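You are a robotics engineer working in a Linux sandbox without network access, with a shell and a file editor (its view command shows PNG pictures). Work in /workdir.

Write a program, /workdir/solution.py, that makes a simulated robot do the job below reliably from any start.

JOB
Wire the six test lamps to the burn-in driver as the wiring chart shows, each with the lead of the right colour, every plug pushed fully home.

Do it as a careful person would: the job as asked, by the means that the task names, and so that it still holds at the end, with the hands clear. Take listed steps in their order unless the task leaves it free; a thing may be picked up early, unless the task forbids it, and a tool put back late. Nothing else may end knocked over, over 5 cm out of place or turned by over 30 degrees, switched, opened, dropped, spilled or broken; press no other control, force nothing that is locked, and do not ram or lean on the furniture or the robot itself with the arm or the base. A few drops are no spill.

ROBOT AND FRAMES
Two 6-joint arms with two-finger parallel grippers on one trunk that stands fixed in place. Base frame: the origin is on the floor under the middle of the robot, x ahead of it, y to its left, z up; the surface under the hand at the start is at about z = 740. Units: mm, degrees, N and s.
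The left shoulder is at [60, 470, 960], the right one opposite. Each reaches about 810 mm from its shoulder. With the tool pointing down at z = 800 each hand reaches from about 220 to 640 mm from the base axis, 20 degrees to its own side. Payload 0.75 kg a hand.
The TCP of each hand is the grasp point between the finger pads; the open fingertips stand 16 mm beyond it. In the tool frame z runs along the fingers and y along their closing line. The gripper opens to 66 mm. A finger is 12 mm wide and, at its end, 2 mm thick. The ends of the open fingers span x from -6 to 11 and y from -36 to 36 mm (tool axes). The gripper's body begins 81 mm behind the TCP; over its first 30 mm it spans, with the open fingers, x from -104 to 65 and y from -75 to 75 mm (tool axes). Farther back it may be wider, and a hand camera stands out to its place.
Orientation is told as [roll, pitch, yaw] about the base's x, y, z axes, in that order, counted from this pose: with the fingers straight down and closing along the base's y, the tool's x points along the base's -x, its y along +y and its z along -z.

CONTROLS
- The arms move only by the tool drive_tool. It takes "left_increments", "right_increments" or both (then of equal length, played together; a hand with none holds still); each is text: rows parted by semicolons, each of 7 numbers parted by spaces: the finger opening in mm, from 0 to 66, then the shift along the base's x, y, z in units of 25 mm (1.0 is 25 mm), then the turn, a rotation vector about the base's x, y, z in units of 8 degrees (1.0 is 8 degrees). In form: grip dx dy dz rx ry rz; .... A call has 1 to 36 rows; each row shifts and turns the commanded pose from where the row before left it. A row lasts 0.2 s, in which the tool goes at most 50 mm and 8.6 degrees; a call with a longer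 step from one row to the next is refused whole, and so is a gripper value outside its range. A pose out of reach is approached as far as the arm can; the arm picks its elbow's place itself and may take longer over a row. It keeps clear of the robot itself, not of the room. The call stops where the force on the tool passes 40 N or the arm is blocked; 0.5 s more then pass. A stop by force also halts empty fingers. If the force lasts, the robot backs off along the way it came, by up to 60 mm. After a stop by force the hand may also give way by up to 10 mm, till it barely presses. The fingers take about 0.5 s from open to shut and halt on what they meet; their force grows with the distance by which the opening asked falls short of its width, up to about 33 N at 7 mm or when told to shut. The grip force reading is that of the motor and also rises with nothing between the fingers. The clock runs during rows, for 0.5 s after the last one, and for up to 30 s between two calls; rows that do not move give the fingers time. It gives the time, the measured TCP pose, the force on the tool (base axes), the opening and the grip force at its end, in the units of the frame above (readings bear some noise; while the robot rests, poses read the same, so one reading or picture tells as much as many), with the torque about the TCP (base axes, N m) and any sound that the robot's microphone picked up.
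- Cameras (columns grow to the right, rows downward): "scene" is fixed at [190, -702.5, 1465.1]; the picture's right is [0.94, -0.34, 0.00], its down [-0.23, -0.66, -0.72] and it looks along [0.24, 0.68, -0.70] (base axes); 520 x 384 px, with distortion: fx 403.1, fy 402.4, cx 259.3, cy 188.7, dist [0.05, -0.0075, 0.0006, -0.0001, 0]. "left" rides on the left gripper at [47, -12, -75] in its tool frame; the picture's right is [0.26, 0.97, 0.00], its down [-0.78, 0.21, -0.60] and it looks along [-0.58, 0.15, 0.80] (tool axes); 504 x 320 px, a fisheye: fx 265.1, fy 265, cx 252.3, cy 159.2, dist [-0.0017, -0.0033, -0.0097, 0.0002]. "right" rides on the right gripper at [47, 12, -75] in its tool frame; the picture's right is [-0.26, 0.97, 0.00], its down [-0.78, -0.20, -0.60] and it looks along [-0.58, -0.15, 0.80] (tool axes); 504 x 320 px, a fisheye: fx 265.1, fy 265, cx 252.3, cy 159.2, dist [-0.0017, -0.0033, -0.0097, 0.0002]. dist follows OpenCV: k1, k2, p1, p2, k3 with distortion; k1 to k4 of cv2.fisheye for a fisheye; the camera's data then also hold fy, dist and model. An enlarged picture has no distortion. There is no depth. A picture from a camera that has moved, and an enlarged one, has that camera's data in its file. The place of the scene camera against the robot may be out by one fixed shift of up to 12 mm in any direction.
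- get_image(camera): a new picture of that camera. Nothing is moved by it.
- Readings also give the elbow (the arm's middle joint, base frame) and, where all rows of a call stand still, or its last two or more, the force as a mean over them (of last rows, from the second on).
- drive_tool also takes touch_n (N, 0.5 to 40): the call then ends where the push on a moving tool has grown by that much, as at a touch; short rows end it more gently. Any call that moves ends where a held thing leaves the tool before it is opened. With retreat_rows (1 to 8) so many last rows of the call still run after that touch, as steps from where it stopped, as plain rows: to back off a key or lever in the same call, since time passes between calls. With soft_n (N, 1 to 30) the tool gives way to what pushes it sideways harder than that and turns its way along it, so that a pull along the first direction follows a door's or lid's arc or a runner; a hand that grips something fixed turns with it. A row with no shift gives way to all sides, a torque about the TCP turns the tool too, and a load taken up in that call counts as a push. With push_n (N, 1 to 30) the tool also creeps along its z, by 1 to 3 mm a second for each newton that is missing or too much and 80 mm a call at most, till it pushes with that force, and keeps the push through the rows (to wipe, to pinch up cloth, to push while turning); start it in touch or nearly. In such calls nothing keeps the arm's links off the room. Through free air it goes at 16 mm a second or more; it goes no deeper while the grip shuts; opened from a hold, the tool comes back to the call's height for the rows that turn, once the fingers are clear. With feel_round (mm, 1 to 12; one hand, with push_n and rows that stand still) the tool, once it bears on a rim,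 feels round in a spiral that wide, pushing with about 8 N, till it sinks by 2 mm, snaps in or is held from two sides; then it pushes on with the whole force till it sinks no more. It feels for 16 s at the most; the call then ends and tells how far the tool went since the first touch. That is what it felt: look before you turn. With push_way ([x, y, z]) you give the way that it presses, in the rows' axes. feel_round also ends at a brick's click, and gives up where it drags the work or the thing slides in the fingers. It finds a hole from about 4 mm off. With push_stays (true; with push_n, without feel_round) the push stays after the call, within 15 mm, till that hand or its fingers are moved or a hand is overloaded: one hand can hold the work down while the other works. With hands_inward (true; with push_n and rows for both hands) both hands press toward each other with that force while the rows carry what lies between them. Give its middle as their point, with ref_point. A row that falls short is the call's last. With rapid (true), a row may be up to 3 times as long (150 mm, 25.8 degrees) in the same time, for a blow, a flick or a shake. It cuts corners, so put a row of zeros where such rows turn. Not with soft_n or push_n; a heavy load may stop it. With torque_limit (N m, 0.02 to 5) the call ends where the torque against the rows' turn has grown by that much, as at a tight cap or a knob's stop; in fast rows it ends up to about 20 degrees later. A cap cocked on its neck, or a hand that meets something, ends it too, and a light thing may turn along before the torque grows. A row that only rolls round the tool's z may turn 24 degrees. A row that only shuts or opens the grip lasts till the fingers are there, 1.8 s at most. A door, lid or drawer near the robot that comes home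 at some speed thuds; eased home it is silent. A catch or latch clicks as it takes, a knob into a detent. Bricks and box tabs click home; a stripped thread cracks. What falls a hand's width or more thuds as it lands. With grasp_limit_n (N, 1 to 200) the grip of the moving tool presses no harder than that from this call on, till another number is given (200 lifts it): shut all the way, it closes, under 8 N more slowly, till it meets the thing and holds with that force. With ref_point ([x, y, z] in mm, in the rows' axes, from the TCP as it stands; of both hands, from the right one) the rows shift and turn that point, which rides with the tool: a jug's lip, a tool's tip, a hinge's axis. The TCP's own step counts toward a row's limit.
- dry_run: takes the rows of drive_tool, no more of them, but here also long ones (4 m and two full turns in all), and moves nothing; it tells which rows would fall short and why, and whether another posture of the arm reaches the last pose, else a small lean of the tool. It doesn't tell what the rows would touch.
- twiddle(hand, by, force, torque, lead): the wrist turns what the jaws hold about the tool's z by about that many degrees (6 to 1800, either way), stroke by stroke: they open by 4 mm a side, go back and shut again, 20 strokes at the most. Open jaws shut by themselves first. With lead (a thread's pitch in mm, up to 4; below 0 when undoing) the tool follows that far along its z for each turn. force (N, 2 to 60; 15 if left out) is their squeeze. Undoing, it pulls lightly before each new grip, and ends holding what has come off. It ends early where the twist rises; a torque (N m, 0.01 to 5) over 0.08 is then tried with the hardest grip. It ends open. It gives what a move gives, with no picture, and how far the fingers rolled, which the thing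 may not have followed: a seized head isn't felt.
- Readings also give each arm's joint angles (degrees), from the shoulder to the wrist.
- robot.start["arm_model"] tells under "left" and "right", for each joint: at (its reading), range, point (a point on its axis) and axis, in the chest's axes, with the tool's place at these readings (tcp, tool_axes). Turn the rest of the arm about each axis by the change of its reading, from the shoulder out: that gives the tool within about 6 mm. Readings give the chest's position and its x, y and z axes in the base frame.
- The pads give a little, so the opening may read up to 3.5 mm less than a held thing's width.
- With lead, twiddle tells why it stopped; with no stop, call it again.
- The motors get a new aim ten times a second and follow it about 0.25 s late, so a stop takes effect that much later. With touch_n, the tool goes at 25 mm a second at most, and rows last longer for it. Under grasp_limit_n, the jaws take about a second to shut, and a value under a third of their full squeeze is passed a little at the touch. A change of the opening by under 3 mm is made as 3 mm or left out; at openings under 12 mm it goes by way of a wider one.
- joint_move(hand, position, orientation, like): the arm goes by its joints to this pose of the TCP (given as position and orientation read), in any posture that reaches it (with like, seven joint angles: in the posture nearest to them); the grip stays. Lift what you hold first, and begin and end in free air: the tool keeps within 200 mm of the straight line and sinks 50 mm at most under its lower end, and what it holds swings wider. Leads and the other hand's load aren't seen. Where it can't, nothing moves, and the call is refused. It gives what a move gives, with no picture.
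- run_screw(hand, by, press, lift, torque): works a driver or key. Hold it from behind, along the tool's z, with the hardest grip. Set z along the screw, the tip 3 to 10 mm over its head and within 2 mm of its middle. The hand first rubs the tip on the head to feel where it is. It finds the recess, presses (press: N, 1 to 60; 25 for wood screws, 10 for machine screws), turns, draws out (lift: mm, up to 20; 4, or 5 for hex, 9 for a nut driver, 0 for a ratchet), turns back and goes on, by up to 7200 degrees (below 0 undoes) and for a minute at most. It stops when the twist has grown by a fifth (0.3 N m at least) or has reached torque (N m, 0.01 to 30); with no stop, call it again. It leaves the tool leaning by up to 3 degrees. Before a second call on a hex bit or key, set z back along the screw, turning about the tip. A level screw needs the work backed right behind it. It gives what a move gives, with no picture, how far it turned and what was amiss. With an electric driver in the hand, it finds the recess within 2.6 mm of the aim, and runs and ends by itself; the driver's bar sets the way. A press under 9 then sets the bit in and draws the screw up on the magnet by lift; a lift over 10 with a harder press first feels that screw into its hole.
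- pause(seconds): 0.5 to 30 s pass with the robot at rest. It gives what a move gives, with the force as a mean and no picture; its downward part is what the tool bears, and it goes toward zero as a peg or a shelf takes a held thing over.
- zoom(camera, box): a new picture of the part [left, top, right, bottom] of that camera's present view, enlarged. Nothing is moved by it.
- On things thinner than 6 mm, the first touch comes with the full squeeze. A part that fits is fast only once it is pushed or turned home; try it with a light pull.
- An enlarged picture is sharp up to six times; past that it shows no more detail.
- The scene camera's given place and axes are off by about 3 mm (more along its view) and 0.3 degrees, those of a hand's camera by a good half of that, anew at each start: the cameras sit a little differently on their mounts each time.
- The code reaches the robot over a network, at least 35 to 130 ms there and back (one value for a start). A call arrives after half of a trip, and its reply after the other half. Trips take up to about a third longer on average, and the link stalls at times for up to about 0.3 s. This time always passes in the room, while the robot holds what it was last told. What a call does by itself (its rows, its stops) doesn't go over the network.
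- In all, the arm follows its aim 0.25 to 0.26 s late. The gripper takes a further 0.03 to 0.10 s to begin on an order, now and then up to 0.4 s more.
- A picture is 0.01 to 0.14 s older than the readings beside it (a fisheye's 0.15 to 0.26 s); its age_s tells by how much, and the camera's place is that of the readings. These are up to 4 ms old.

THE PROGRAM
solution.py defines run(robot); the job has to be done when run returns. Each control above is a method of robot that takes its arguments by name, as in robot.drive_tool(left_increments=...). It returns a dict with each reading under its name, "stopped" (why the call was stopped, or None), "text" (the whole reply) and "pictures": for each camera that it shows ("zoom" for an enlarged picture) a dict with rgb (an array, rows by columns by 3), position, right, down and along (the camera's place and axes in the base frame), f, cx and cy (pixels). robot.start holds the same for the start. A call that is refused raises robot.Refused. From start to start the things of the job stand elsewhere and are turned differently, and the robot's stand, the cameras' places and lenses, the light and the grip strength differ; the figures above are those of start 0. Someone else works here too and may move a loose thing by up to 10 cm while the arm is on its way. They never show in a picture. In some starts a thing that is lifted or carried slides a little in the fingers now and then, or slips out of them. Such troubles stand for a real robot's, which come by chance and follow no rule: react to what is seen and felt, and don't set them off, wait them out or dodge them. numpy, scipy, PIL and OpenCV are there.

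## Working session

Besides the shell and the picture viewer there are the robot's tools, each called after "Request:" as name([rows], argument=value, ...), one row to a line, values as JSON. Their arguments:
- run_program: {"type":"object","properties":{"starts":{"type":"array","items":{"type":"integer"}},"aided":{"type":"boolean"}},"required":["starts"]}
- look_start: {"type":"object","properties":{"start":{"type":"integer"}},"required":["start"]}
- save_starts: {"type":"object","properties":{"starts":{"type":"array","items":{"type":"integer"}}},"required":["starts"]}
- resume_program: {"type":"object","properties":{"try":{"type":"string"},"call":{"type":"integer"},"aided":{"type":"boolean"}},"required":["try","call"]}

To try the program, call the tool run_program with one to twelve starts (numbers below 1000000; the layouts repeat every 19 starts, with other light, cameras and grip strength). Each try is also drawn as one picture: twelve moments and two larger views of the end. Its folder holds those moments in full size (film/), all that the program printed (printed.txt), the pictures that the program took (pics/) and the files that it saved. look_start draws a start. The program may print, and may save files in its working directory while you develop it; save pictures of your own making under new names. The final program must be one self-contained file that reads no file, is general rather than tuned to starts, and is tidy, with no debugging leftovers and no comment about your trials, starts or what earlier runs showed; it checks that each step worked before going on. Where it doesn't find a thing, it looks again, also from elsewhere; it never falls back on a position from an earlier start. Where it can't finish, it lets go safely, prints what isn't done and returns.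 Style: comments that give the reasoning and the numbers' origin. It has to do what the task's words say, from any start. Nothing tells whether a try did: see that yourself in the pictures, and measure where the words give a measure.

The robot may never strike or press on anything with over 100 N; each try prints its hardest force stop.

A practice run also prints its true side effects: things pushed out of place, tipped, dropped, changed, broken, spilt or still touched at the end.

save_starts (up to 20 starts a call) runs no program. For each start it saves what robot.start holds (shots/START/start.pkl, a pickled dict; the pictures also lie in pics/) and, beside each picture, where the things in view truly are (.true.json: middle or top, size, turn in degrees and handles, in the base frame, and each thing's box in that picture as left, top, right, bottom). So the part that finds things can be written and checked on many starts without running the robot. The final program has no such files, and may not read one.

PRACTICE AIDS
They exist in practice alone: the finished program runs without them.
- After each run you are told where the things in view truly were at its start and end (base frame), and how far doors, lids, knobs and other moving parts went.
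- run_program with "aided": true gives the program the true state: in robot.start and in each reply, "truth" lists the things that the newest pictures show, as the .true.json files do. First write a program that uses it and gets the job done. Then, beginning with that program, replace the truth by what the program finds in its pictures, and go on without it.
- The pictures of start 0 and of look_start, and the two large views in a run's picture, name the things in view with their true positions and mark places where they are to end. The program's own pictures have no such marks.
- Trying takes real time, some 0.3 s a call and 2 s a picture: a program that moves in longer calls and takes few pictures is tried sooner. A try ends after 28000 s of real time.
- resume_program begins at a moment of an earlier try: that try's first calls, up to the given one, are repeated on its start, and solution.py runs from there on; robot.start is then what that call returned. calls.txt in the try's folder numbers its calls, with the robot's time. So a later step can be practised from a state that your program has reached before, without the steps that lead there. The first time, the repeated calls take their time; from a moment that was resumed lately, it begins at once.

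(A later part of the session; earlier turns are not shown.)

```bash
cd /workdir && cat src/p6_hand.py
```

```text
# ---------------------------------------------------------------- handling a plug

# Corners of the hand that could meet a lamp (tool axes, one side). Those of a finger count from
# its inner face; the others are the rail, the housing and the camera.
FINGER_CORNERS = np.array([(-3, 2, 16), (8, 2, 16), (-26, 33, -45), (28, 33, -45)])
BODY_CORNERS = np.array([(-20, 77, -72), (22, 77, -72), (-30, 77, -95), (30, 77, -95),
                         (-35, 25, -85), (-104, 25, -97), (65, 25, -70)])
LAMP_HEIGHT = 120.0
PITCHES = (10, 15, 20, 25, 30, 35)  # less: knuckles meet the panel; more: fingers meet the table
ROLLS = (0, 8, 16, 24)              # toward the arm's own shoulder, which shortens its reach
SKEWS = (0, 15, -15, 30, -30, 45, -45)  # of the hand against a plug; closing turns the plug
TWIST = np.linspace(0.0, 12.0, 5)   # the roll, row by row, that goes with a push


def planned_hold(pitch):
    """Where the plug's front face is to lie in the tool's axes, for a hand pitched like this.

    The fingertips end 1.5 mm over the table, and the knuckles 4 mm behind the front face.
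    """
    sine, cosine = np.sin(np.radians(pitch)), np.cos(np.radians(pitch))
    ahead = max(16.0, 26 * cosine - 45 * sine + 4)
    below = FINGERTIP * cosine + 7.5 * sine + 1.5 - HALF_WIDTH
    return np.array([ahead, 0.0, -below]) @ hand_axes(pitch)


def grasp_pose(middle, heading, pitch):
    axes = hand_axes(pitch, 0, heading)
    return middle + BODY / 2 * direction(heading) - axes @ planned_hold(pitch), axes


def grasp_opening(skew):
    """Leaves some 5 mm to each side of the body."""
    return 25.0 + abs(skew) / 3


def shifted(pose, shift):
    return pose[0] + shift, pose[1]


def backed(pose, distance):
    """The pose drawn back along the fingers."""
    return shifted(pose, -distance * pose[1][:, 2])


class Hand:
    """What one arm does with a plug."""

    def __init__(self, arm):
        self.arm = arm
        self.sockets = Sockets(arm)
        self.front, self.pitch = None, None  # of the plug at the fingers, as in planned_hold
        self.source = None                   # the pose in which a carried plug can be put back

    def cost(self, pose, opening=2 * HALF_WIDTH):
        """The arm's strain in a pose; inf if the hand would touch a lamp or the driver."""
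        side = np.vstack([FINGER_CORNERS + opening / 2 * Y, BODY_CORNERS])
        corners = pose[0] + np.vstack([side, side * [1, -1, 1]]) @ pose[1].T
        low = corners[:, 2] < self.sockets.table + LAMP_HEIGHT + 3
        return np.inf if np.any(low & (self.sockets.gap(corners) < 2)) else self.arm.strain(*pose)

    def grasp_cost(self, plug, pitch, skew):
        pose = grasp_pose(plug.middle, plug.heading + skew, pitch)
        return self.cost(pose, grasp_opening(skew)) + (skew / 33) ** 2

    def socket_pose(self, name, gap, roll, pitch=None):
        """The pose that holds a plug's front face that far before a hole, in line with it.

        It is for the plug at the fingers, or with a pitch for one that is held as planned.
        """
        front, pitch = (self.front, self.pitch) if pitch is None else (planned_hold(pitch), pitch)
        axes = hand_axes(pitch, -roll * self.arm.side, self.sockets.heading)
        return self.sockets.point(gap, self.sockets.along[name], SOCKET_HEIGHT) - axes @ front, axes

    def best_roll(self, name, pitch):
        """(cost, roll) for plugging in there; only a hole seen from close by will do."""
        if self.sockets.trust.get(name, 0.0) < 1.5:
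            return np.inf, 0
        return min((self.cost(self.socket_pose(name, 0, roll, pitch))
                    + roll / 100 + ((pitch - 22) / 25) ** 2, roll) for roll in ROLLS)

    def best_lean(self, name):
        """(cost, roll, pitch) for working at a socket."""
        return min((*self.best_roll(name, pitch), pitch) for pitch in PITCHES)

    def travel(self, pose, height=95.0, **options):
        """Go to a pose by way of that height over the table, above the plugs already in."""
        start, level = self.arm.pose, self.sockets.table + height
        up, over = ([(np.r_[p[:2], level], a)] if p[2] < level - 2 else [] for p, a in (start, pose))
        # A leaning hand that turns far may straighten its wrist; then it stands upright halfway.
        halfway = turn(turn_between(start[1], pose[1]) / 2) @ start[1]
        upright = [(np.maximum((start[0] + pose[0]) / 2, [-np.inf, -np.inf, level]),
                    turn(np.degrees(np.cross(halfway[:, 2], -Z))) @ halfway)]
        with contextlib.suppress(Setback):
            wrist = self.arm.path(up + over + [pose])[:, 4]
            if wrist.min() >= min(wrist[0], wrist[-1], 20) - 8:
                upright = []
        self.arm.move(*up, *upright, *over, pose, **options)

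    def viewpoint(self, spot):
        """(cost, pose) to see a spot between the open fingertips, from 200 mm."""
        sight = np.array([-36.0, 12.0 * self.arm.side, 105.0])
        options = []
        for pitch, roll in itertools.product((-10, 0, 10, 20), (0, 15, 30)):
            axes = hand_axes(pitch, -roll * self.arm.side)
            pose = spot - axes @ sight, axes
            options.append((self.cost(pose, 66.0) + (pitch + 10 + roll) / 50, pose))
        return min(options, key=lambda option: option[0])

    def face(self, spot):
        cost, pose = self.viewpoint(spot)
        if cost == np.inf:
            raise Setback(f"the {self.arm.hand} camera cannot look at {np.round(spot)}")
        self.arm.grip = 66.0
        self.travel(pose, still=1)

    def overview(self, places):
        """Pictures of the mat's whole depth; the hand leans back, so its camera looks down."""
        self.arm.grip, pictures = 66.0, []
        for along in places:
            poses = [self.sockets.stand(215, along, 185, -22, roll, 0) for roll in (0, 10, 20, 30)]
            if pose := next((pose for pose in poses if self.arm.strain(*pose) < 1.2), None):
                self.travel(pose, still=1)
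                pictures.append(self.arm.look())
        return pictures

    def holding(self):
        """The body is 14 mm wide, 16 over its corners, and the pads give by up to 3.5 mm."""
        return self.arm.grip == 0 and 10.5 <= self.arm.opening <= 15.0

    def close_on(self, pose, pitch):
        """Shut the fingers where they are, which is only nearly the planned pose."""
        self.pitch = pitch
        self.front = planned_hold(pitch) + (pose[0] - self.arm.pose[0]) @ pose[1] * [1, 0, 1]
        self.arm.set_grip(0.0)
        if not self.holding():
            raise Setback(f"the fingers closed to {self.arm.opening} mm, which is no plug")

    def crowding(self, place, filled):
        """Above 1, fingers at this place would meet the panel, or a plug in a socket above it.

        At the sockets' height the open fingers are 35 mm wide to each side.
        """
        gap, along = self.sockets.gap(place), place @ self.sockets.axes[:, 1]
        apart = [np.hypot(max(gap - 45, 0), along - self.sockets.along.get(name, np.inf))
                 for name in filled]
        return (38 / max(min(apart + [gap + 12]), 10)) ** 3

    def plan_draw(self, view, plug, filled, toward):
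        """Where to pinch a plug's cable and how to pull, so that the plug comes into the open.

        Gives the pose, the fingers' opening and the pull, or None if no stretch is free.
        """
        path = view.cable(plug)
        room = view.room(plug, path)

        def room_at(place):
            return view.sample(room, place, 0, 1, 1).item()

        plans = []
        for place, heading in path[6::2]:
            tips = np.r_[place[:2], self.sockets.table]
            leans = [(hand_axes(pitch, 0, wrap(2 * (heading + skew)) / 2), (pitch + abs(skew)) / 60)
                     for pitch in (0, 12, 24) for skew in (0, 20, -20)]
            poses = [((tips - axes @ (5, 0, FINGERTIP), axes), odd) for axes, odd in leans]
            pinching, pose = min(((self.cost(pose) + odd, pose) for pose, odd in poses),
                                 key=lambda option: option[0])
            length = np.linalg.norm(plug.middle - place)
            pinching += max(8 - room_at(place) / 2, 0) + self.crowding(place, filled) + length / 150
            for swing, distance in itertools.product(range(-80, 81, 20), range(45, 140, 15)):
                pull = -distance * direction(swing)
                behind = plug.middle - place - pull
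                end = place + pull + behind * min(length / np.linalg.norm(behind), 1)  # it trails
                # The fingers must stay over the mat, and must not catch another cable.
                if (self.sockets.gap(place + pull) < MAT
                        and view.sample(room, place + pull / 2, swing, distance, 1).min() > 5):
                    lying = (max(4 - room_at(end) / 9, 0) + self.crowding(end, filled)
                             + max(self.sockets.gap(end) - 190, 0) / 30 + abs(end[1] - toward) / 300)
                    plans.append((pinching + lying + distance / 300, pose, room_at(place), pull))
        for cost, pose, space, pull in sorted(plans, key=lambda plan: plan[0]):
            if cost < 5 + self.crowding(plug.middle, filled) and self.cost(shifted(pose, pull)) < 4:
                TRACE("draw", view, plug, path, cost, pose, pull)
                return pose, np.clip(2 * space - 24, 16, 36), pull
        return None

    def draw_clear(self, plug, filled, toward):
        """Draw a hemmed-in plug by its cable out from under the others; tell whether it could."""
        arm, behind = self.arm, plug.middle - 40 * direction(plug.heading)
        self.face(behind - 25 * X)
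        view = TableView([arm.look(), *self.overview(behind[1] + np.array([-45, 45]))], self.sockets)
        if not (plan := self.plan_draw(view, view.find_again(plug) or plug, filled, toward)):
            return False
        pose, opening, pull = plan
        arm.grip = opening
        self.travel(shifted(pose, 14 * Z), free=False)
        # The fingertips have to touch the mat, or the cable slips out under them. They jam if
        # they rub far over it, so they do most of their closing and opening just above it.
        for depth in 1.0, 3.0:
            arm.move(shifted(pose, 4 * Z), step=6, free=False)
            arm.set_grip(16.0, 1)
            arm.move(shifted(pose, -depth * Z), step=6, free=False)
            with contextlib.suppress(Setback):
                arm.set_grip(2.0)  # on 4 mm that is some 9 N: a cable that is caught slips through
            TRACE("note", "pinch", round(arm.pose[0][2] - pose[0][2], 1), arm.opening)
            if arm.opening > 2.8:
                break
        else:
            arm.move(shifted(pose, 7 * Z), free=False)
            raise Setback(f"the fingers did not catch the {plug.colour} cable")
        arm.move(shifted(pose, 7 * Z), shifted(pose, 7 * Z + pull), step=12, free=False)
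        self.let_go()
        return True

    def take(self, plug, pitch, skew, insist=False):
        """Pick a plug up by its sides, after another look from close by.

        If it is not seen from there, it has been moved; insist, if it is only hidden.
        """
        arm = self.arm
        arm.grip = 50.0
        self.travel(backed(grasp_pose(plug.middle, plug.heading + skew, pitch), 75), 80, still=1)
        seen = TableView([arm.look()], self.sockets).find_again(plug)
        if not (seen or insist):
            raise Setback(f"the {plug.colour} plug is no longer where it was seen")
        _, middle, heading, _ = seen or plug
        pose = grasp_pose(middle, heading + skew, pitch)
        # Other cables may hang over the plug. Shut fingers cannot straddle one; they come down
        # over the pin, sweep backward 7 mm above the body, and open only then.
        over = shifted(pose, (2 * HALF_WIDTH + 5.5) * Z)
        entries = (shifted(over, ahead * direction(heading)) for ahead in (18, 9))
        entry = next((p for p in entries if self.cost(p) < self.cost(over) + 1), over)
        arm.grip = 3.0
        arm.move(*(shifted(entry, up * Z) for up in (45, 10, 3, 0)), over, step=20, free=False)
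        TRACE("over", arm.pose[0] - over[0])
        if arm.pose[0][2] < over[0][2] - 3:  # resting on the plug, they would fling it aside
            arm.move(shifted(over, 2 * Z), free=False)
        arm.set_grip(grasp_opening(skew), 1)
        arm.move(pose, step=8, free=False)
        TRACE("down", arm.pose[0] - pose[0])
        if arm.pose[0][2] - pose[0][2] > 4.5:
            raise Setback(f"the fingers do not get down beside the {plug.colour} plug")
        self.close_on(pose, pitch)
        self.source = pose

    def aloft(self, place, height):
        """A pose high over a place; the higher it is, the more the hand has to lean outward."""
        position = np.r_[place[:2], self.sockets.table + height]
        hinge = unit(np.cross(position - self.arm.pivots[0], Z))
        poses = {lean: (position, turn(lean * hinge) @ hand_axes(self.pitch))
                 for lean in range(0, 71, 10)}
        return poses[min(poses, key=lambda lean: self.arm.strain(*poses[lean]) + lean / 80)]

    def lift_out(self, colour, wanted):
        """Lift the held plug till its lead hangs free, and lay the far end down near a place.

        That end trails out from under the other leads, whichever way they were linked.
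        """
        arm = self.arm
        under = self.sockets.point(120, arm.side * max(arm.side * arm.pose[0][1], 30), 0)
        self.travel(self.aloft(under, 200), step=20, still=1, free=False)
        spot = TableView([arm.look()], self.sockets).free_spot(colour, wanted)
        spot[1] = arm.side * max(arm.side * spot[1], -40)  # the arm reaches no farther up there
        TRACE("note", "LIFT", np.round(spot[:2]))
        arm.move(self.aloft(under, CABLE + 120), step=20, still=2, free=False)
        TRACE("shot", self)
        if not self.holding():
            raise Setback(f"the {colour} lead is caught fast")
        # The far plug touches down on its pin and topples toward the hand. Drawn on a little,
        # it comes to lie pin forward, 120 mm ahead of a hand that is 310 mm up.
        arm.move(*(self.aloft(spot + ahead * X, height) for ahead, height in
                   ((60, CABLE + 70), (60, CABLE + 10), (-120, 310))), step=15, free=False)
        return spot

    def pull_out(self, name, gap):
        """Take a plug that stands gap mm out from its socket, to set it in afresh."""
        _, roll, pitch = self.best_lean(name)
        pose = self.socket_pose(name, gap, roll, pitch)
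        self.arm.grip = 30.0
        self.travel(backed(pose, 45))
        self.arm.move(shifted(pose, -gap / 4 * Z), step=12, free=False)  # half in, it droops
        self.close_on(pose, pitch)
        for force in -14, -20, -26, -30:
            if self.plug_gap() < PIN:
                self.stroke(name, force, roll)
        self.arm.move(self.socket_pose(name, 35, roll), step=5, free=False)
        if not self.holding():
            raise Setback(f"the plug did not come out of socket {name}")
        below = self.sockets.point(80, self.sockets.along[name], HALF_WIDTH)
        self.source = grasp_pose(below, self.sockets.heading, pitch)

    def measure_hold(self):
        """See how the plug lies in the fingers: it may have slid or tilted on the way."""
        if not self.holding():
            raise Setback("the plug has slipped out of the fingers")
        tcp, tool = self.arm.pose
        front, axes = tcp + tool @ self.front, tool @ hand_axes(self.pitch).T
        picture = self.arm.zoom(front - 16 * axes[:, 0], 24)
        score, seen, tilt = fit_outline(picture, front, axes, (0, 6, -6, 11, -11, 16, -16))
        TRACE("hold", self, picture, front, axes, score, seen, tilt)
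        if score < 0.4:
            raise Setback("the plug does not lie in the fingers as it should")
        self.front, self.pitch = (seen - tcp) @ tool, self.pitch - tilt

    def plug_gap(self):
        """How far the front face of the plug at the fingers is from the panel."""
        tcp, tool = self.arm.pose
        return self.sockets.gap(tcp + tool @ self.front)

    def press(self, name, force, rolls, aside=0.0):
        """Push the plug along the hole with a force, while the hand goes through these rolls.

        The joints are springs: each is told to lead by what gives its share of that force.
        Merely aiming deeper would tilt the plug, since the wrist is the softest. Twisting frees
        both the pin and the joints from their friction.
        """
        arm, inward = self.arm, self.sockets.axes[:, 0]
        gap, joints, poses = self.plug_gap(), arm.joints, []
        for index, roll in enumerate(rolls):
            pose = shifted(self.socket_pose(name, gap - np.sign(index * force), roll), aside)
            ahead = arm.inverse(*pose, joints)
            if ahead is None:
                raise Setback(f"socket {name} is out of reach")
            if index:
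                arm.head(ahead - joints)
                _, _, hinges, pivots = arm.chain(ahead)
                levers = (self.sockets.hole(name) - pivots) / 1000
                poses.append(arm.aim(ahead, np.sum(hinges * np.cross(levers, force * inward), 1)))
            joints = ahead
        with contextlib.suppress(Setback):  # with the joints' friction, it may read over 40 N
            arm.send(poses, still=1)
        TRACE("press", self, name, force, rolls[-1])

    def stroke(self, name, force, roll, aside=0.0):
        """Press with a twist, then ease off and twist back."""
        self.press(name, force, roll + TWIST, aside)
        self.press(name, 0, roll + TWIST[::-1], aside)

    def plug_in(self, name):
        """Carry the held plug to a socket, set its pin into the hole and push it home."""
        arm, (_, left, _) = self.arm, self.sockets.axes.T
        _, roll = self.best_roll(name, self.pitch)
        arm.snapped = False
        # The hole takes a pin that is 2 mm off. After a miss the next tries go round it.
        for aside in (0 * Z, 0 * Z, 2.5 * Z, -2.5 * Z, 2.5 * left, -2.5 * left):
            self.travel(shifted(self.socket_pose(name, 60, roll), 30 * Z), height=85, still=1)
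            self.measure_hold()
            if self.cost(self.socket_pose(name, 7, roll)) > 4:
                raise Setback("the plug has slid too far in the fingers")
            # Come down close to the panel, inside the cables that hang in front of it.
            near, nearer = (shifted(self.socket_pose(name, gap, roll), aside) for gap in (20, 12))
            arm.move(shifted(near, 25 * Z), near, step=20, free=False)
            arm.move(nearer, step=5)
            for _ in range(3):  # a taut cable holds the soft arm back, so it has to aim beyond
                if abs(short := (nearer[0] - arm.pose[0]) @ left) > 1.5:
                    TRACE("note", "taut", round(short, 1))
                    aside = aside + np.clip(short, -5, 5) * left
                    arm.move(shifted(self.socket_pose(name, 12, roll), aside), step=3, free=False)
            TRACE("before", self, name)
            arm.move(shifted(self.socket_pose(name, PIN - 3, roll), aside), step=3, free=False)
            self.press(name, 7, [roll, roll], aside)
            for force in 17, 21, 24:  # under more, the fingers would only slip along the plug
                if not arm.snapped and 4 < self.plug_gap() < PIN - 0.5:
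                    self.stroke(name, force, roll, aside)
            if arm.snapped or self.plug_gap() < PIN - 2:
                self.open()
                return self.push_home(name, roll, self.pitch)
            arm.move(near, step=6, free=False)
        raise Setback(f"the pin did not find socket {name}")

    def push_home(self, name, roll, pitch):
        """Push a plug from behind, the fingertips astride its sleeve, harder till it snaps."""
        arm = self.arm
        self.pitch = pitch
        self.front = FINGER_CORNERS[0] * [1, 0, 1] + (BODY * X + 2 * Z) @ hand_axes(pitch)
        for gap in PIN, PIN + 8, PIN + 16:  # other cables may hold the soft arm back
            arm.move(self.socket_pose(name, gap, roll), step=12, free=False)
            TRACE("before", self, name)
            arm.set_grip(8.0, 1)  # the sleeve is 8.7 mm thick where it meets the body
            if arm.opening < 10.5:
                break
            TRACE("note", "fork", arm.opening)
            self.open()
        else:
            raise Setback(f"the fingers do not get behind the plug in socket {name}")
        arm.move(self.socket_pose(name, 1, roll), step=4, free=False)
        for force in (20, 26, 32, 38, 38):
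            last = arm.snapped  # it snaps 2 mm before its stop, so one more stroke follows
            self.stroke(name, force, roll)
            if last or self.plug_gap() < -6:
                break
        gap = self.plug_gap()  # a plug waits 3 mm out till it snaps; with none, nothing resists
        self.let_go()
        if not -6 < gap < (4.5 if arm.snapped else 1.5):
            raise Setback(f"the plug did not go home in socket {name}")

    def push_again(self, name):
        _, roll, pitch = self.best_lean(name)
        self.arm.grip, self.arm.snapped = 22.0, False
        self.travel(shifted(self.socket_pose(name, BODY, roll, pitch), 35 * Z))
        self.push_home(name, roll, pitch)

    def inspect(self, name):
        """How far the plug in a socket seems to stand out from the panel; nan if none is seen."""
        inward = self.sockets.axes[:, 0]
        hole = self.sockets.hole(name)
        self.face(hole - 16 * inward)
        picture = self.arm.zoom(hole - 18 * inward, 28)
        score, front, _ = fit_outline(picture, hole, self.sockets.axes, (0,))
        TRACE("inspect", self, name, picture, score, front, 0)
        return self.sockets.gap(front) if score > 0.4 else np.nan

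    def lay_down(self, pose):
        self.travel(shifted(pose, 2 * Z), free=False)
        self.let_go()

    def open(self, opening=22.0):
        """Take the push off first, or the hand would spring forward as the fingers open."""
        self.source = None
        with contextlib.suppress(Setback):  # what is about to slip out may end this call
            self.arm.send([self.arm.aim(self.arm.joints)])
        self.arm.set_grip(opening, 2)

    def let_go(self):
        self.open()
        self.arm.move(backed(self.arm.pose, 45), step=20, free=False)

    def recover(self):
        """After a setback: put a carried plug back, and get the open hand into free air."""
        for _ in range(4):
            source, self.source = self.source, None
            try:
                if source and self.arm.opening > 2:
                    self.lay_down(source)
                elif self.arm.pose[0][2] < self.sockets.table + 80:
                    self.let_go()
                return
            except Setback as trouble:
                print(trouble)
```

```bash
cd /workdir && cat src/p7_job.py
```

```text
# ---------------------------------------------------------------- the job

TRIES = 22  # for each socket


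class Job:
    """Decides which plug goes next and with which hand, and keeps track of what is done."""

    def __init__(self, robot):
        left, right = Arm(robot, "left"), Arm(robot, "right")
        left.other, right.other = right, left
        self.hands = [Hand(left), Hand(right)]
        self.busy = None       # the hand that is over the work
        self.colours = {}      # socket: the colour that the chart wants there
        self.holes = {}        # socket: its place
        self.loose = {}        # socket: its plug as last seen
        self.lying_on = {}     # colour: the colours of the leads that lie across this one
        self.crossed = {colour: set() for colour in COLOURS}  # leads it may be linked with
        self.entered = set()   # sockets that a pin has been put to
        self.home = {}         # socket: how far its plug seemed to stand out when just pushed home
        self.doubtful = set()  # sockets in which a plug may hang without being home
        self.tries = dict.fromkeys(GLYPHS, 0)
        self.history = {name: [] for name in GLYPHS}  # "draw", "held" or (hand, pitch, skew)

    def use(self, hand):
        """One hand works at a time; the other waits at its rest."""
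        if self.busy not in (None, hand):
            self.busy.travel(self.busy.arm.rest)
        self.busy = hand
        return hand

    def attempt(self, step, *arguments, times=1):
        """Run a step till it works, at most so many times; tell whether it did."""
        for _ in range(times):
            try:
                step(*arguments)
                return True
            except Setback as trouble:
                print(trouble)
                if self.busy:
                    self.busy.recover()
        return False

    def survey(self, hand):
        self.use(hand).arm.grip = 66.0
        hand.sockets.survey()

    def learn_wiring(self):
        chart = read_chart(self.use(hand).sockets for hand in self.hands[::-1])
        print("chart:", chart)
        for colour, names in chart.items():
            for name in names:
                sockets = self.hand_for(name).sockets
                if name in sockets.along:
                    self.colours[name], self.holes[name] = colour, sockets.hole(name)
                    guess = sockets.point(100, sockets.along[name], HALF_WIDTH)
                    self.loose[name] = Plug(colour, guess, 0.0, 0.0)

    @functools.cache
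    def hand_for(self, name):
        return min(self.hands, key=lambda hand: hand.best_lean(name))

    def open_sockets(self, colour=None):
        return [name for name, wanted in self.colours.items()
                if name not in self.home and colour in (None, wanted)]

    def loose_ends(self, colour):
        return len(self.open_sockets(colour))

    def spots(self, gap):
        """Places to look at that cover a strip of the mat, from right to left."""
        return [self.hands[int(along <= 0)].sockets.point(gap, along, HALF_WIDTH)
                for along in range(-360, 361, 120)]

    def view(self, spot, liked):
        hand = self.use(min(self.hands, key=lambda h: h.viewpoint(spot)[0] - 1.5 * (h is liked)))
        hand.face(spot)
        return TableView([hand.arm.look()], hand.sockets)

    def new_plugs(self, view, colour, known=()):
        """The plugs of a colour in a view that are neither known nor in a socket."""
        seated = [view.sockets.hole(name) - gap * X for name in self.entered for gap in (10, 25, 40)
                  if self.colours[name] == colour and name in view.sockets.along]

        def new(plug):
            eye = view.eye(plug.middle)
            sight = unit(plug.middle - eye)
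            return (all(np.linalg.norm(np.cross(sight, place - eye)) > 10 for place in seated)
                    and all(np.linalg.norm(plug.middle - other.middle) > 25 for other in known))

        return list(filter(new, view.plugs(colour)))

    def allot(self, colour, plugs):
        """{socket: plug}. Of two ends the left one goes left, so the cable makes no loop."""
        names = sorted(self.open_sockets(colour), key=lambda name: self.holes[name][1])
        apart = [[np.linalg.norm(self.loose[name].middle - plug.middle) for plug in plugs]
                 for name in names]
        pairs = {names[i]: plugs[k] for i, k in zip(*linear_sum_assignment(apart))}
        if len(pairs) == 2:
            left = sum(direction(plug.heading + 90) for plug in pairs.values())
            pairs = dict(zip(names, sorted(pairs.values(), key=lambda plug: plug.middle @ left)))
        self.loose.update(pairs)
        return pairs

    def expect(self, name, place):
        self.loose[name] = self.loose[name]._replace(middle=place)

    def scan(self):
        """Learn where the loose plugs are, and which lead lies on which."""
        views = []
        for hand in sorted(self.hands, key=lambda hand: hand is not self.busy):
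            pictures = self.use(hand).overview(hand.arm.side * np.arange(20, 400, 90))
            views.append(TableView(pictures, hand.sockets))
        for colour in filter(self.open_sockets, COLOURS):
            # Each arm has its own errors, so a lead is taken from the one that sees it better.
            plugs, view = max(((self.new_plugs(view, colour)[:2], view) for view in views),
                              key=lambda seen: sum(1000 + seen[1].sockets.arm.side * plug.middle[1]
                                                   for plug in seen[0]))
            self.lying_on[colour] = set().union(*map(view.lying_on, plugs))
            for other in self.lying_on[colour]:
                if self.loose_ends(colour) == self.loose_ends(other) == 2:
                    self.crossed[colour].add(other)
                    self.crossed[other].add(colour)
            TRACE("scan", colour, plugs, self.lying_on[colour])
            if len(plugs) == 1:  # one that hides is taken to be beside its twin
                plugs.append(plugs[0]._replace(middle=plugs[0].middle + Y))
            self.allot(colour, plugs)

    def find(self, name):
        """Look for a socket's plug: where it was, from either side of that, else anywhere."""
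        colour, last, plugs = self.colours[name], self.loose[name].middle, []
        spots = [last + aside * Y for aside in (0, 60, -60)]
        spots += sorted((spot for gap in (50, 150, 250) for spot in self.spots(gap)),
                        key=lambda spot: np.linalg.norm(spot - last))
        for count, spot in enumerate(spots):
            if min(hand.viewpoint(spot)[0] for hand in self.hands) < 5:
                plugs += self.new_plugs(self.view(spot, self.hand_for(name)), colour, plugs)
            if len(plugs) >= len(self.open_sockets(colour)) or (plugs and count > 5):
                break
        if name not in self.allot(colour, plugs):
            self.tries[name] += 3
            self.doubtful |= self.entered & {name}
            raise Setback(f"no loose {colour} plug was found for socket {name}")

    def partner(self, name):
        """The socket for the other end of the same lead."""
        return next((other for other, colour in self.colours.items()
                     if other != name and colour == self.colours[name]), name)

    def harm(self, first, later):
        """How much harder the plug for one socket is to take once another socket is filled."""
        hole, moved, plug = self.holes[first], self.loose[first], self.loose[later]
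        before, after = moved.middle - plug.middle, hole - plug.middle
        way, on_top = np.linalg.norm(hole - moved.middle), self.lying_on.get(moved.colour, ())
        # A cable leaves its socket straight toward the robot, stiff at first and ever softer.
        harm = np.exp((40 - after[0]) / 45 - (after[1] / (24 + 0.15 * abs(after[0]))) ** 4)
        if later == self.partner(first):
            # An end that goes far swings the other one round; across it, it makes a loop.
            left = direction(plug.heading + 90)
            harm += way / 1000 + 0.5 * ((before @ left) * (after @ left) < 0)
        elif before[1] * after[1] < 0:  # a slack cable drags over others; don't bury a taut one
            harm += 0.4 * (0.57 - abs(hole[1] - self.holes[self.partner(first)][1]) / CABLE)
        # A lead drags along what lies on it, and hooked round that, it hauls in its other end.
        if on_top and plug.colour in (moved.colour, *on_top):
            harm += (way / 280) ** 2
        return harm + 0.25 * max(self.tries[first] - self.tries[later] - 5, 0)

    def next_socket(self):
        """The first of the order that does the least harm in all and leaves few leads half done.

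        Of two leads that cross, one is wired first. Held at both ends, it then stays in place
        while the other is lifted out, whereas a loose one would be dragged along.
        """
        names = frozenset(name for name in self.open_sockets() if self.tries[name] < TRIES)
        harm = {pair: self.harm(*pair) for pair in itertools.permutations(names, 2)}

        @functools.cache
        def best(left):
            ends = collections.Counter(self.colours[name] for name in left)
            orders = []
            for name in left:
                others = {ends[other] for other in self.crossed[self.colours[name]]}
                cost = 0.1 * list(ends.values()).count(1) + 3 * (1 in others) + (others >= {0, 2})
                cost += sum(harm[name, later] for later in left - {name}) + best(left - {name})[0]
                orders.append((cost, name))
            return min(orders, default=(0.0, None))

        return best(names)[1]

    def choose_grasp(self, name, plug, onward):
        """(cost, hand, pitch, skew) of the easiest grasp, other than those that failed."""
        options = []
        for hand, pitch in itertools.product(self.hands, PITCHES):
            then = hand.best_roll(name, pitch)[0] if onward else 0.0
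            options += [(then + hand.grasp_cost(plug, pitch, skew)
                         + 0.5 * self.history[name].count((hand, pitch, skew)), hand, pitch, skew)
                        for skew in SKEWS if then < np.inf]
        return min(options, key=lambda option: option[0], default=(np.inf, None, 0, 0))

    def turn_round(self, name, plug):
        """Lay a plug that cannot go in as it lies nearer to its socket, with the pin forward."""
        cost, hand, pitch, skew = self.choose_grasp(name, plug, onward=False)
        self.history[name].append((hand, pitch, skew))
        if cost > 8:
            raise Setback(f"the {plug.colour} plug lies out of reach")
        way = self.holes[name] - plug.middle
        wanted = plug.middle + (way[0] - 110) * X + np.clip(way[1], -80, 80) * Y
        spot = self.view(wanted, hand).free_spot(plug.colour, wanted)
        spot[2] = hand.sockets.table + HALF_WIDTH
        TRACE("turn", hand, pitch, spot)
        self.use(hand).take(plug, pitch, skew)
        hand.lay_down(grasp_pose(spot, 0.0, pitch))
        self.expect(name, spot)
        self.history[name].append("held")

    def hemmed_in(self, name):
        plug = self.loose[name]
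        return (plug.clutter > 25 or self.busy.crowding(plug.middle, self.home) > 1
                or self.choose_grasp(name, plug, onward=True)[0] > 3)

    def fetch(self, name):
        """Pick up the plug for a socket and give the hand, or just make the plug easier to take."""
        plug, history = self.loose[name], self.history[name]
        cost, hand, pitch, skew = self.choose_grasp(name, plug, onward=True)
        TRACE("fill", self, name, plug, cost, pitch, skew, hand, self.busy.crowding(plug.middle, self.home))
        missed = [step not in ("draw", "held") for step in history]
        if (any(missed[-1:]) or self.hemmed_in(name)) and history[-2:] != ["draw", "draw"]:
            history.append("draw")
            if self.busy.draw_clear(plug, self.home, self.holes[name][1]):
                self.expect(name, plug.middle - 50 * direction(plug.heading))
                return None
        if cost > 5:
            self.turn_round(name, plug)
            return None
        history.append((hand, pitch, skew))
        self.use(hand).take(plug, pitch, skew, insist=any(missed[-3:]))
        history.append("held")
        return hand

    def note_home(self, name):
        self.home[name] = np.nan
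        self.home[name] = self.use(self.hand_for(name)).inspect(name)

    def lift_out(self, name):
        """Free the lead whose plug for this socket is in the hand from all the others."""
        colour, other = self.colours[name], self.partner(name)
        wanted = self.holes[name] - 120 * X + 80 * unit(self.holes[other] - self.holes[name])
        linked, self.crossed[colour] = self.crossed[colour], set()
        for lead in linked:
            self.crossed[lead].discard(colour)
        self.expect(other, self.busy.lift_out(colour, wanted))
        self.lying_on[colour] = set()
        self.history[other].append("held")

    def insert(self, name):
        colour = self.colours[name]
        self.entered.add(name)
        if self.attempt(self.busy.plug_in, name):
            self.note_home(name)
            if not self.loose_ends(colour) and any(map(self.loose_ends, self.crossed[colour])):
                self.scan()  # it has dragged those along
        elif np.isfinite(self.use(self.hand_for(name)).inspect(name)):
            self.doubtful.add(name)

    def fill(self, name):
        self.find(name)
        colour = self.colours[name]
        caught = self.loose_ends(colour) == 2 and 0 in map(self.loose_ends, self.crossed[colour])
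        if caught:  # either end will do to lift it by
            name = min((name, self.partner(name)), key=self.hemmed_in)
        if self.fetch(name):
            if caught:
                self.lift_out(name)
            self.insert(name)

    def reseat(self, name):
        """Push a plug that hangs in its socket; if it will not go home, set it in afresh."""
        self.doubtful.remove(name)
        hand = self.use(self.hand_for(name))
        if self.attempt(hand.push_again, name):
            self.note_home(name)
        else:
            hand.pull_out(name, 4)
            self.insert(name)

    def start_over(self, name):
        """Unplug a lead whose other end is trapped or will not reach, free it, and plug it in."""
        del self.home[name]
        self.doubtful.add(name)
        self.use(self.hand_for(name)).pull_out(name, 0)
        self.doubtful.remove(name)
        self.lift_out(name)
        self.insert(name)

    def check(self, name):
        """Push a plug again unless it looks as it did; two looks agree to about 1 mm."""
        hand = self.use(self.hand_for(name))
        if not hand.inspect(name) < min(self.home[name] + 1.5, 4.0):
            if self.attempt(hand.push_again, name):
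                self.note_home(name)
            else:
                del self.home[name]
                self.doubtful.add(name)

    def prepare(self):
        for hand in self.hands:
            self.attempt(hand.travel, hand.arm.rest, times=2)
        if all(self.attempt(self.survey, hand, times=3) for hand in self.hands):
            if self.attempt(self.learn_wiring, times=2):
                self.attempt(self.scan, times=2)

    def wire(self):
        patience = dict.fromkeys(GLYPHS, 5)  # tries before a lead is started over
        for _ in range(3):
            while name := self.next_socket():
                TRACE("state", self)
                if name in self.doubtful:
                    self.attempt(self.reseat, name)
                elif self.tries[name] >= patience[name] and self.partner(name) in self.home:
                    patience[name] += 6
                    self.attempt(self.start_over, self.partner(name))
                else:
                    self.attempt(self.fill, name)
                self.tries[name] += 1
            # A cable may have pulled at a plug since it went in, so all are looked over.
            done = sorted(self.home, key=lambda name: -self.busy.arm.side * self.holes[name][1])
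            for name in done:
                self.attempt(self.check, name)
            if len(self.home) == len(done):
                break


def run(robot):
    job = Job(robot)
    try:
        job.prepare()
        job.wire()
    except robot.Refused as refusal:
        print("the robot refused a call:", refusal)
        if job.busy:
            job.busy.recover()
    job.attempt(job.use, None, times=3)
    missing = [name for name in GLYPHS if name not in job.home]
    print(f"Not done: no plug is home in {', '.join(missing)}." if missing
          else "All twelve plugs are home.")
    TRACE("end", job)
```

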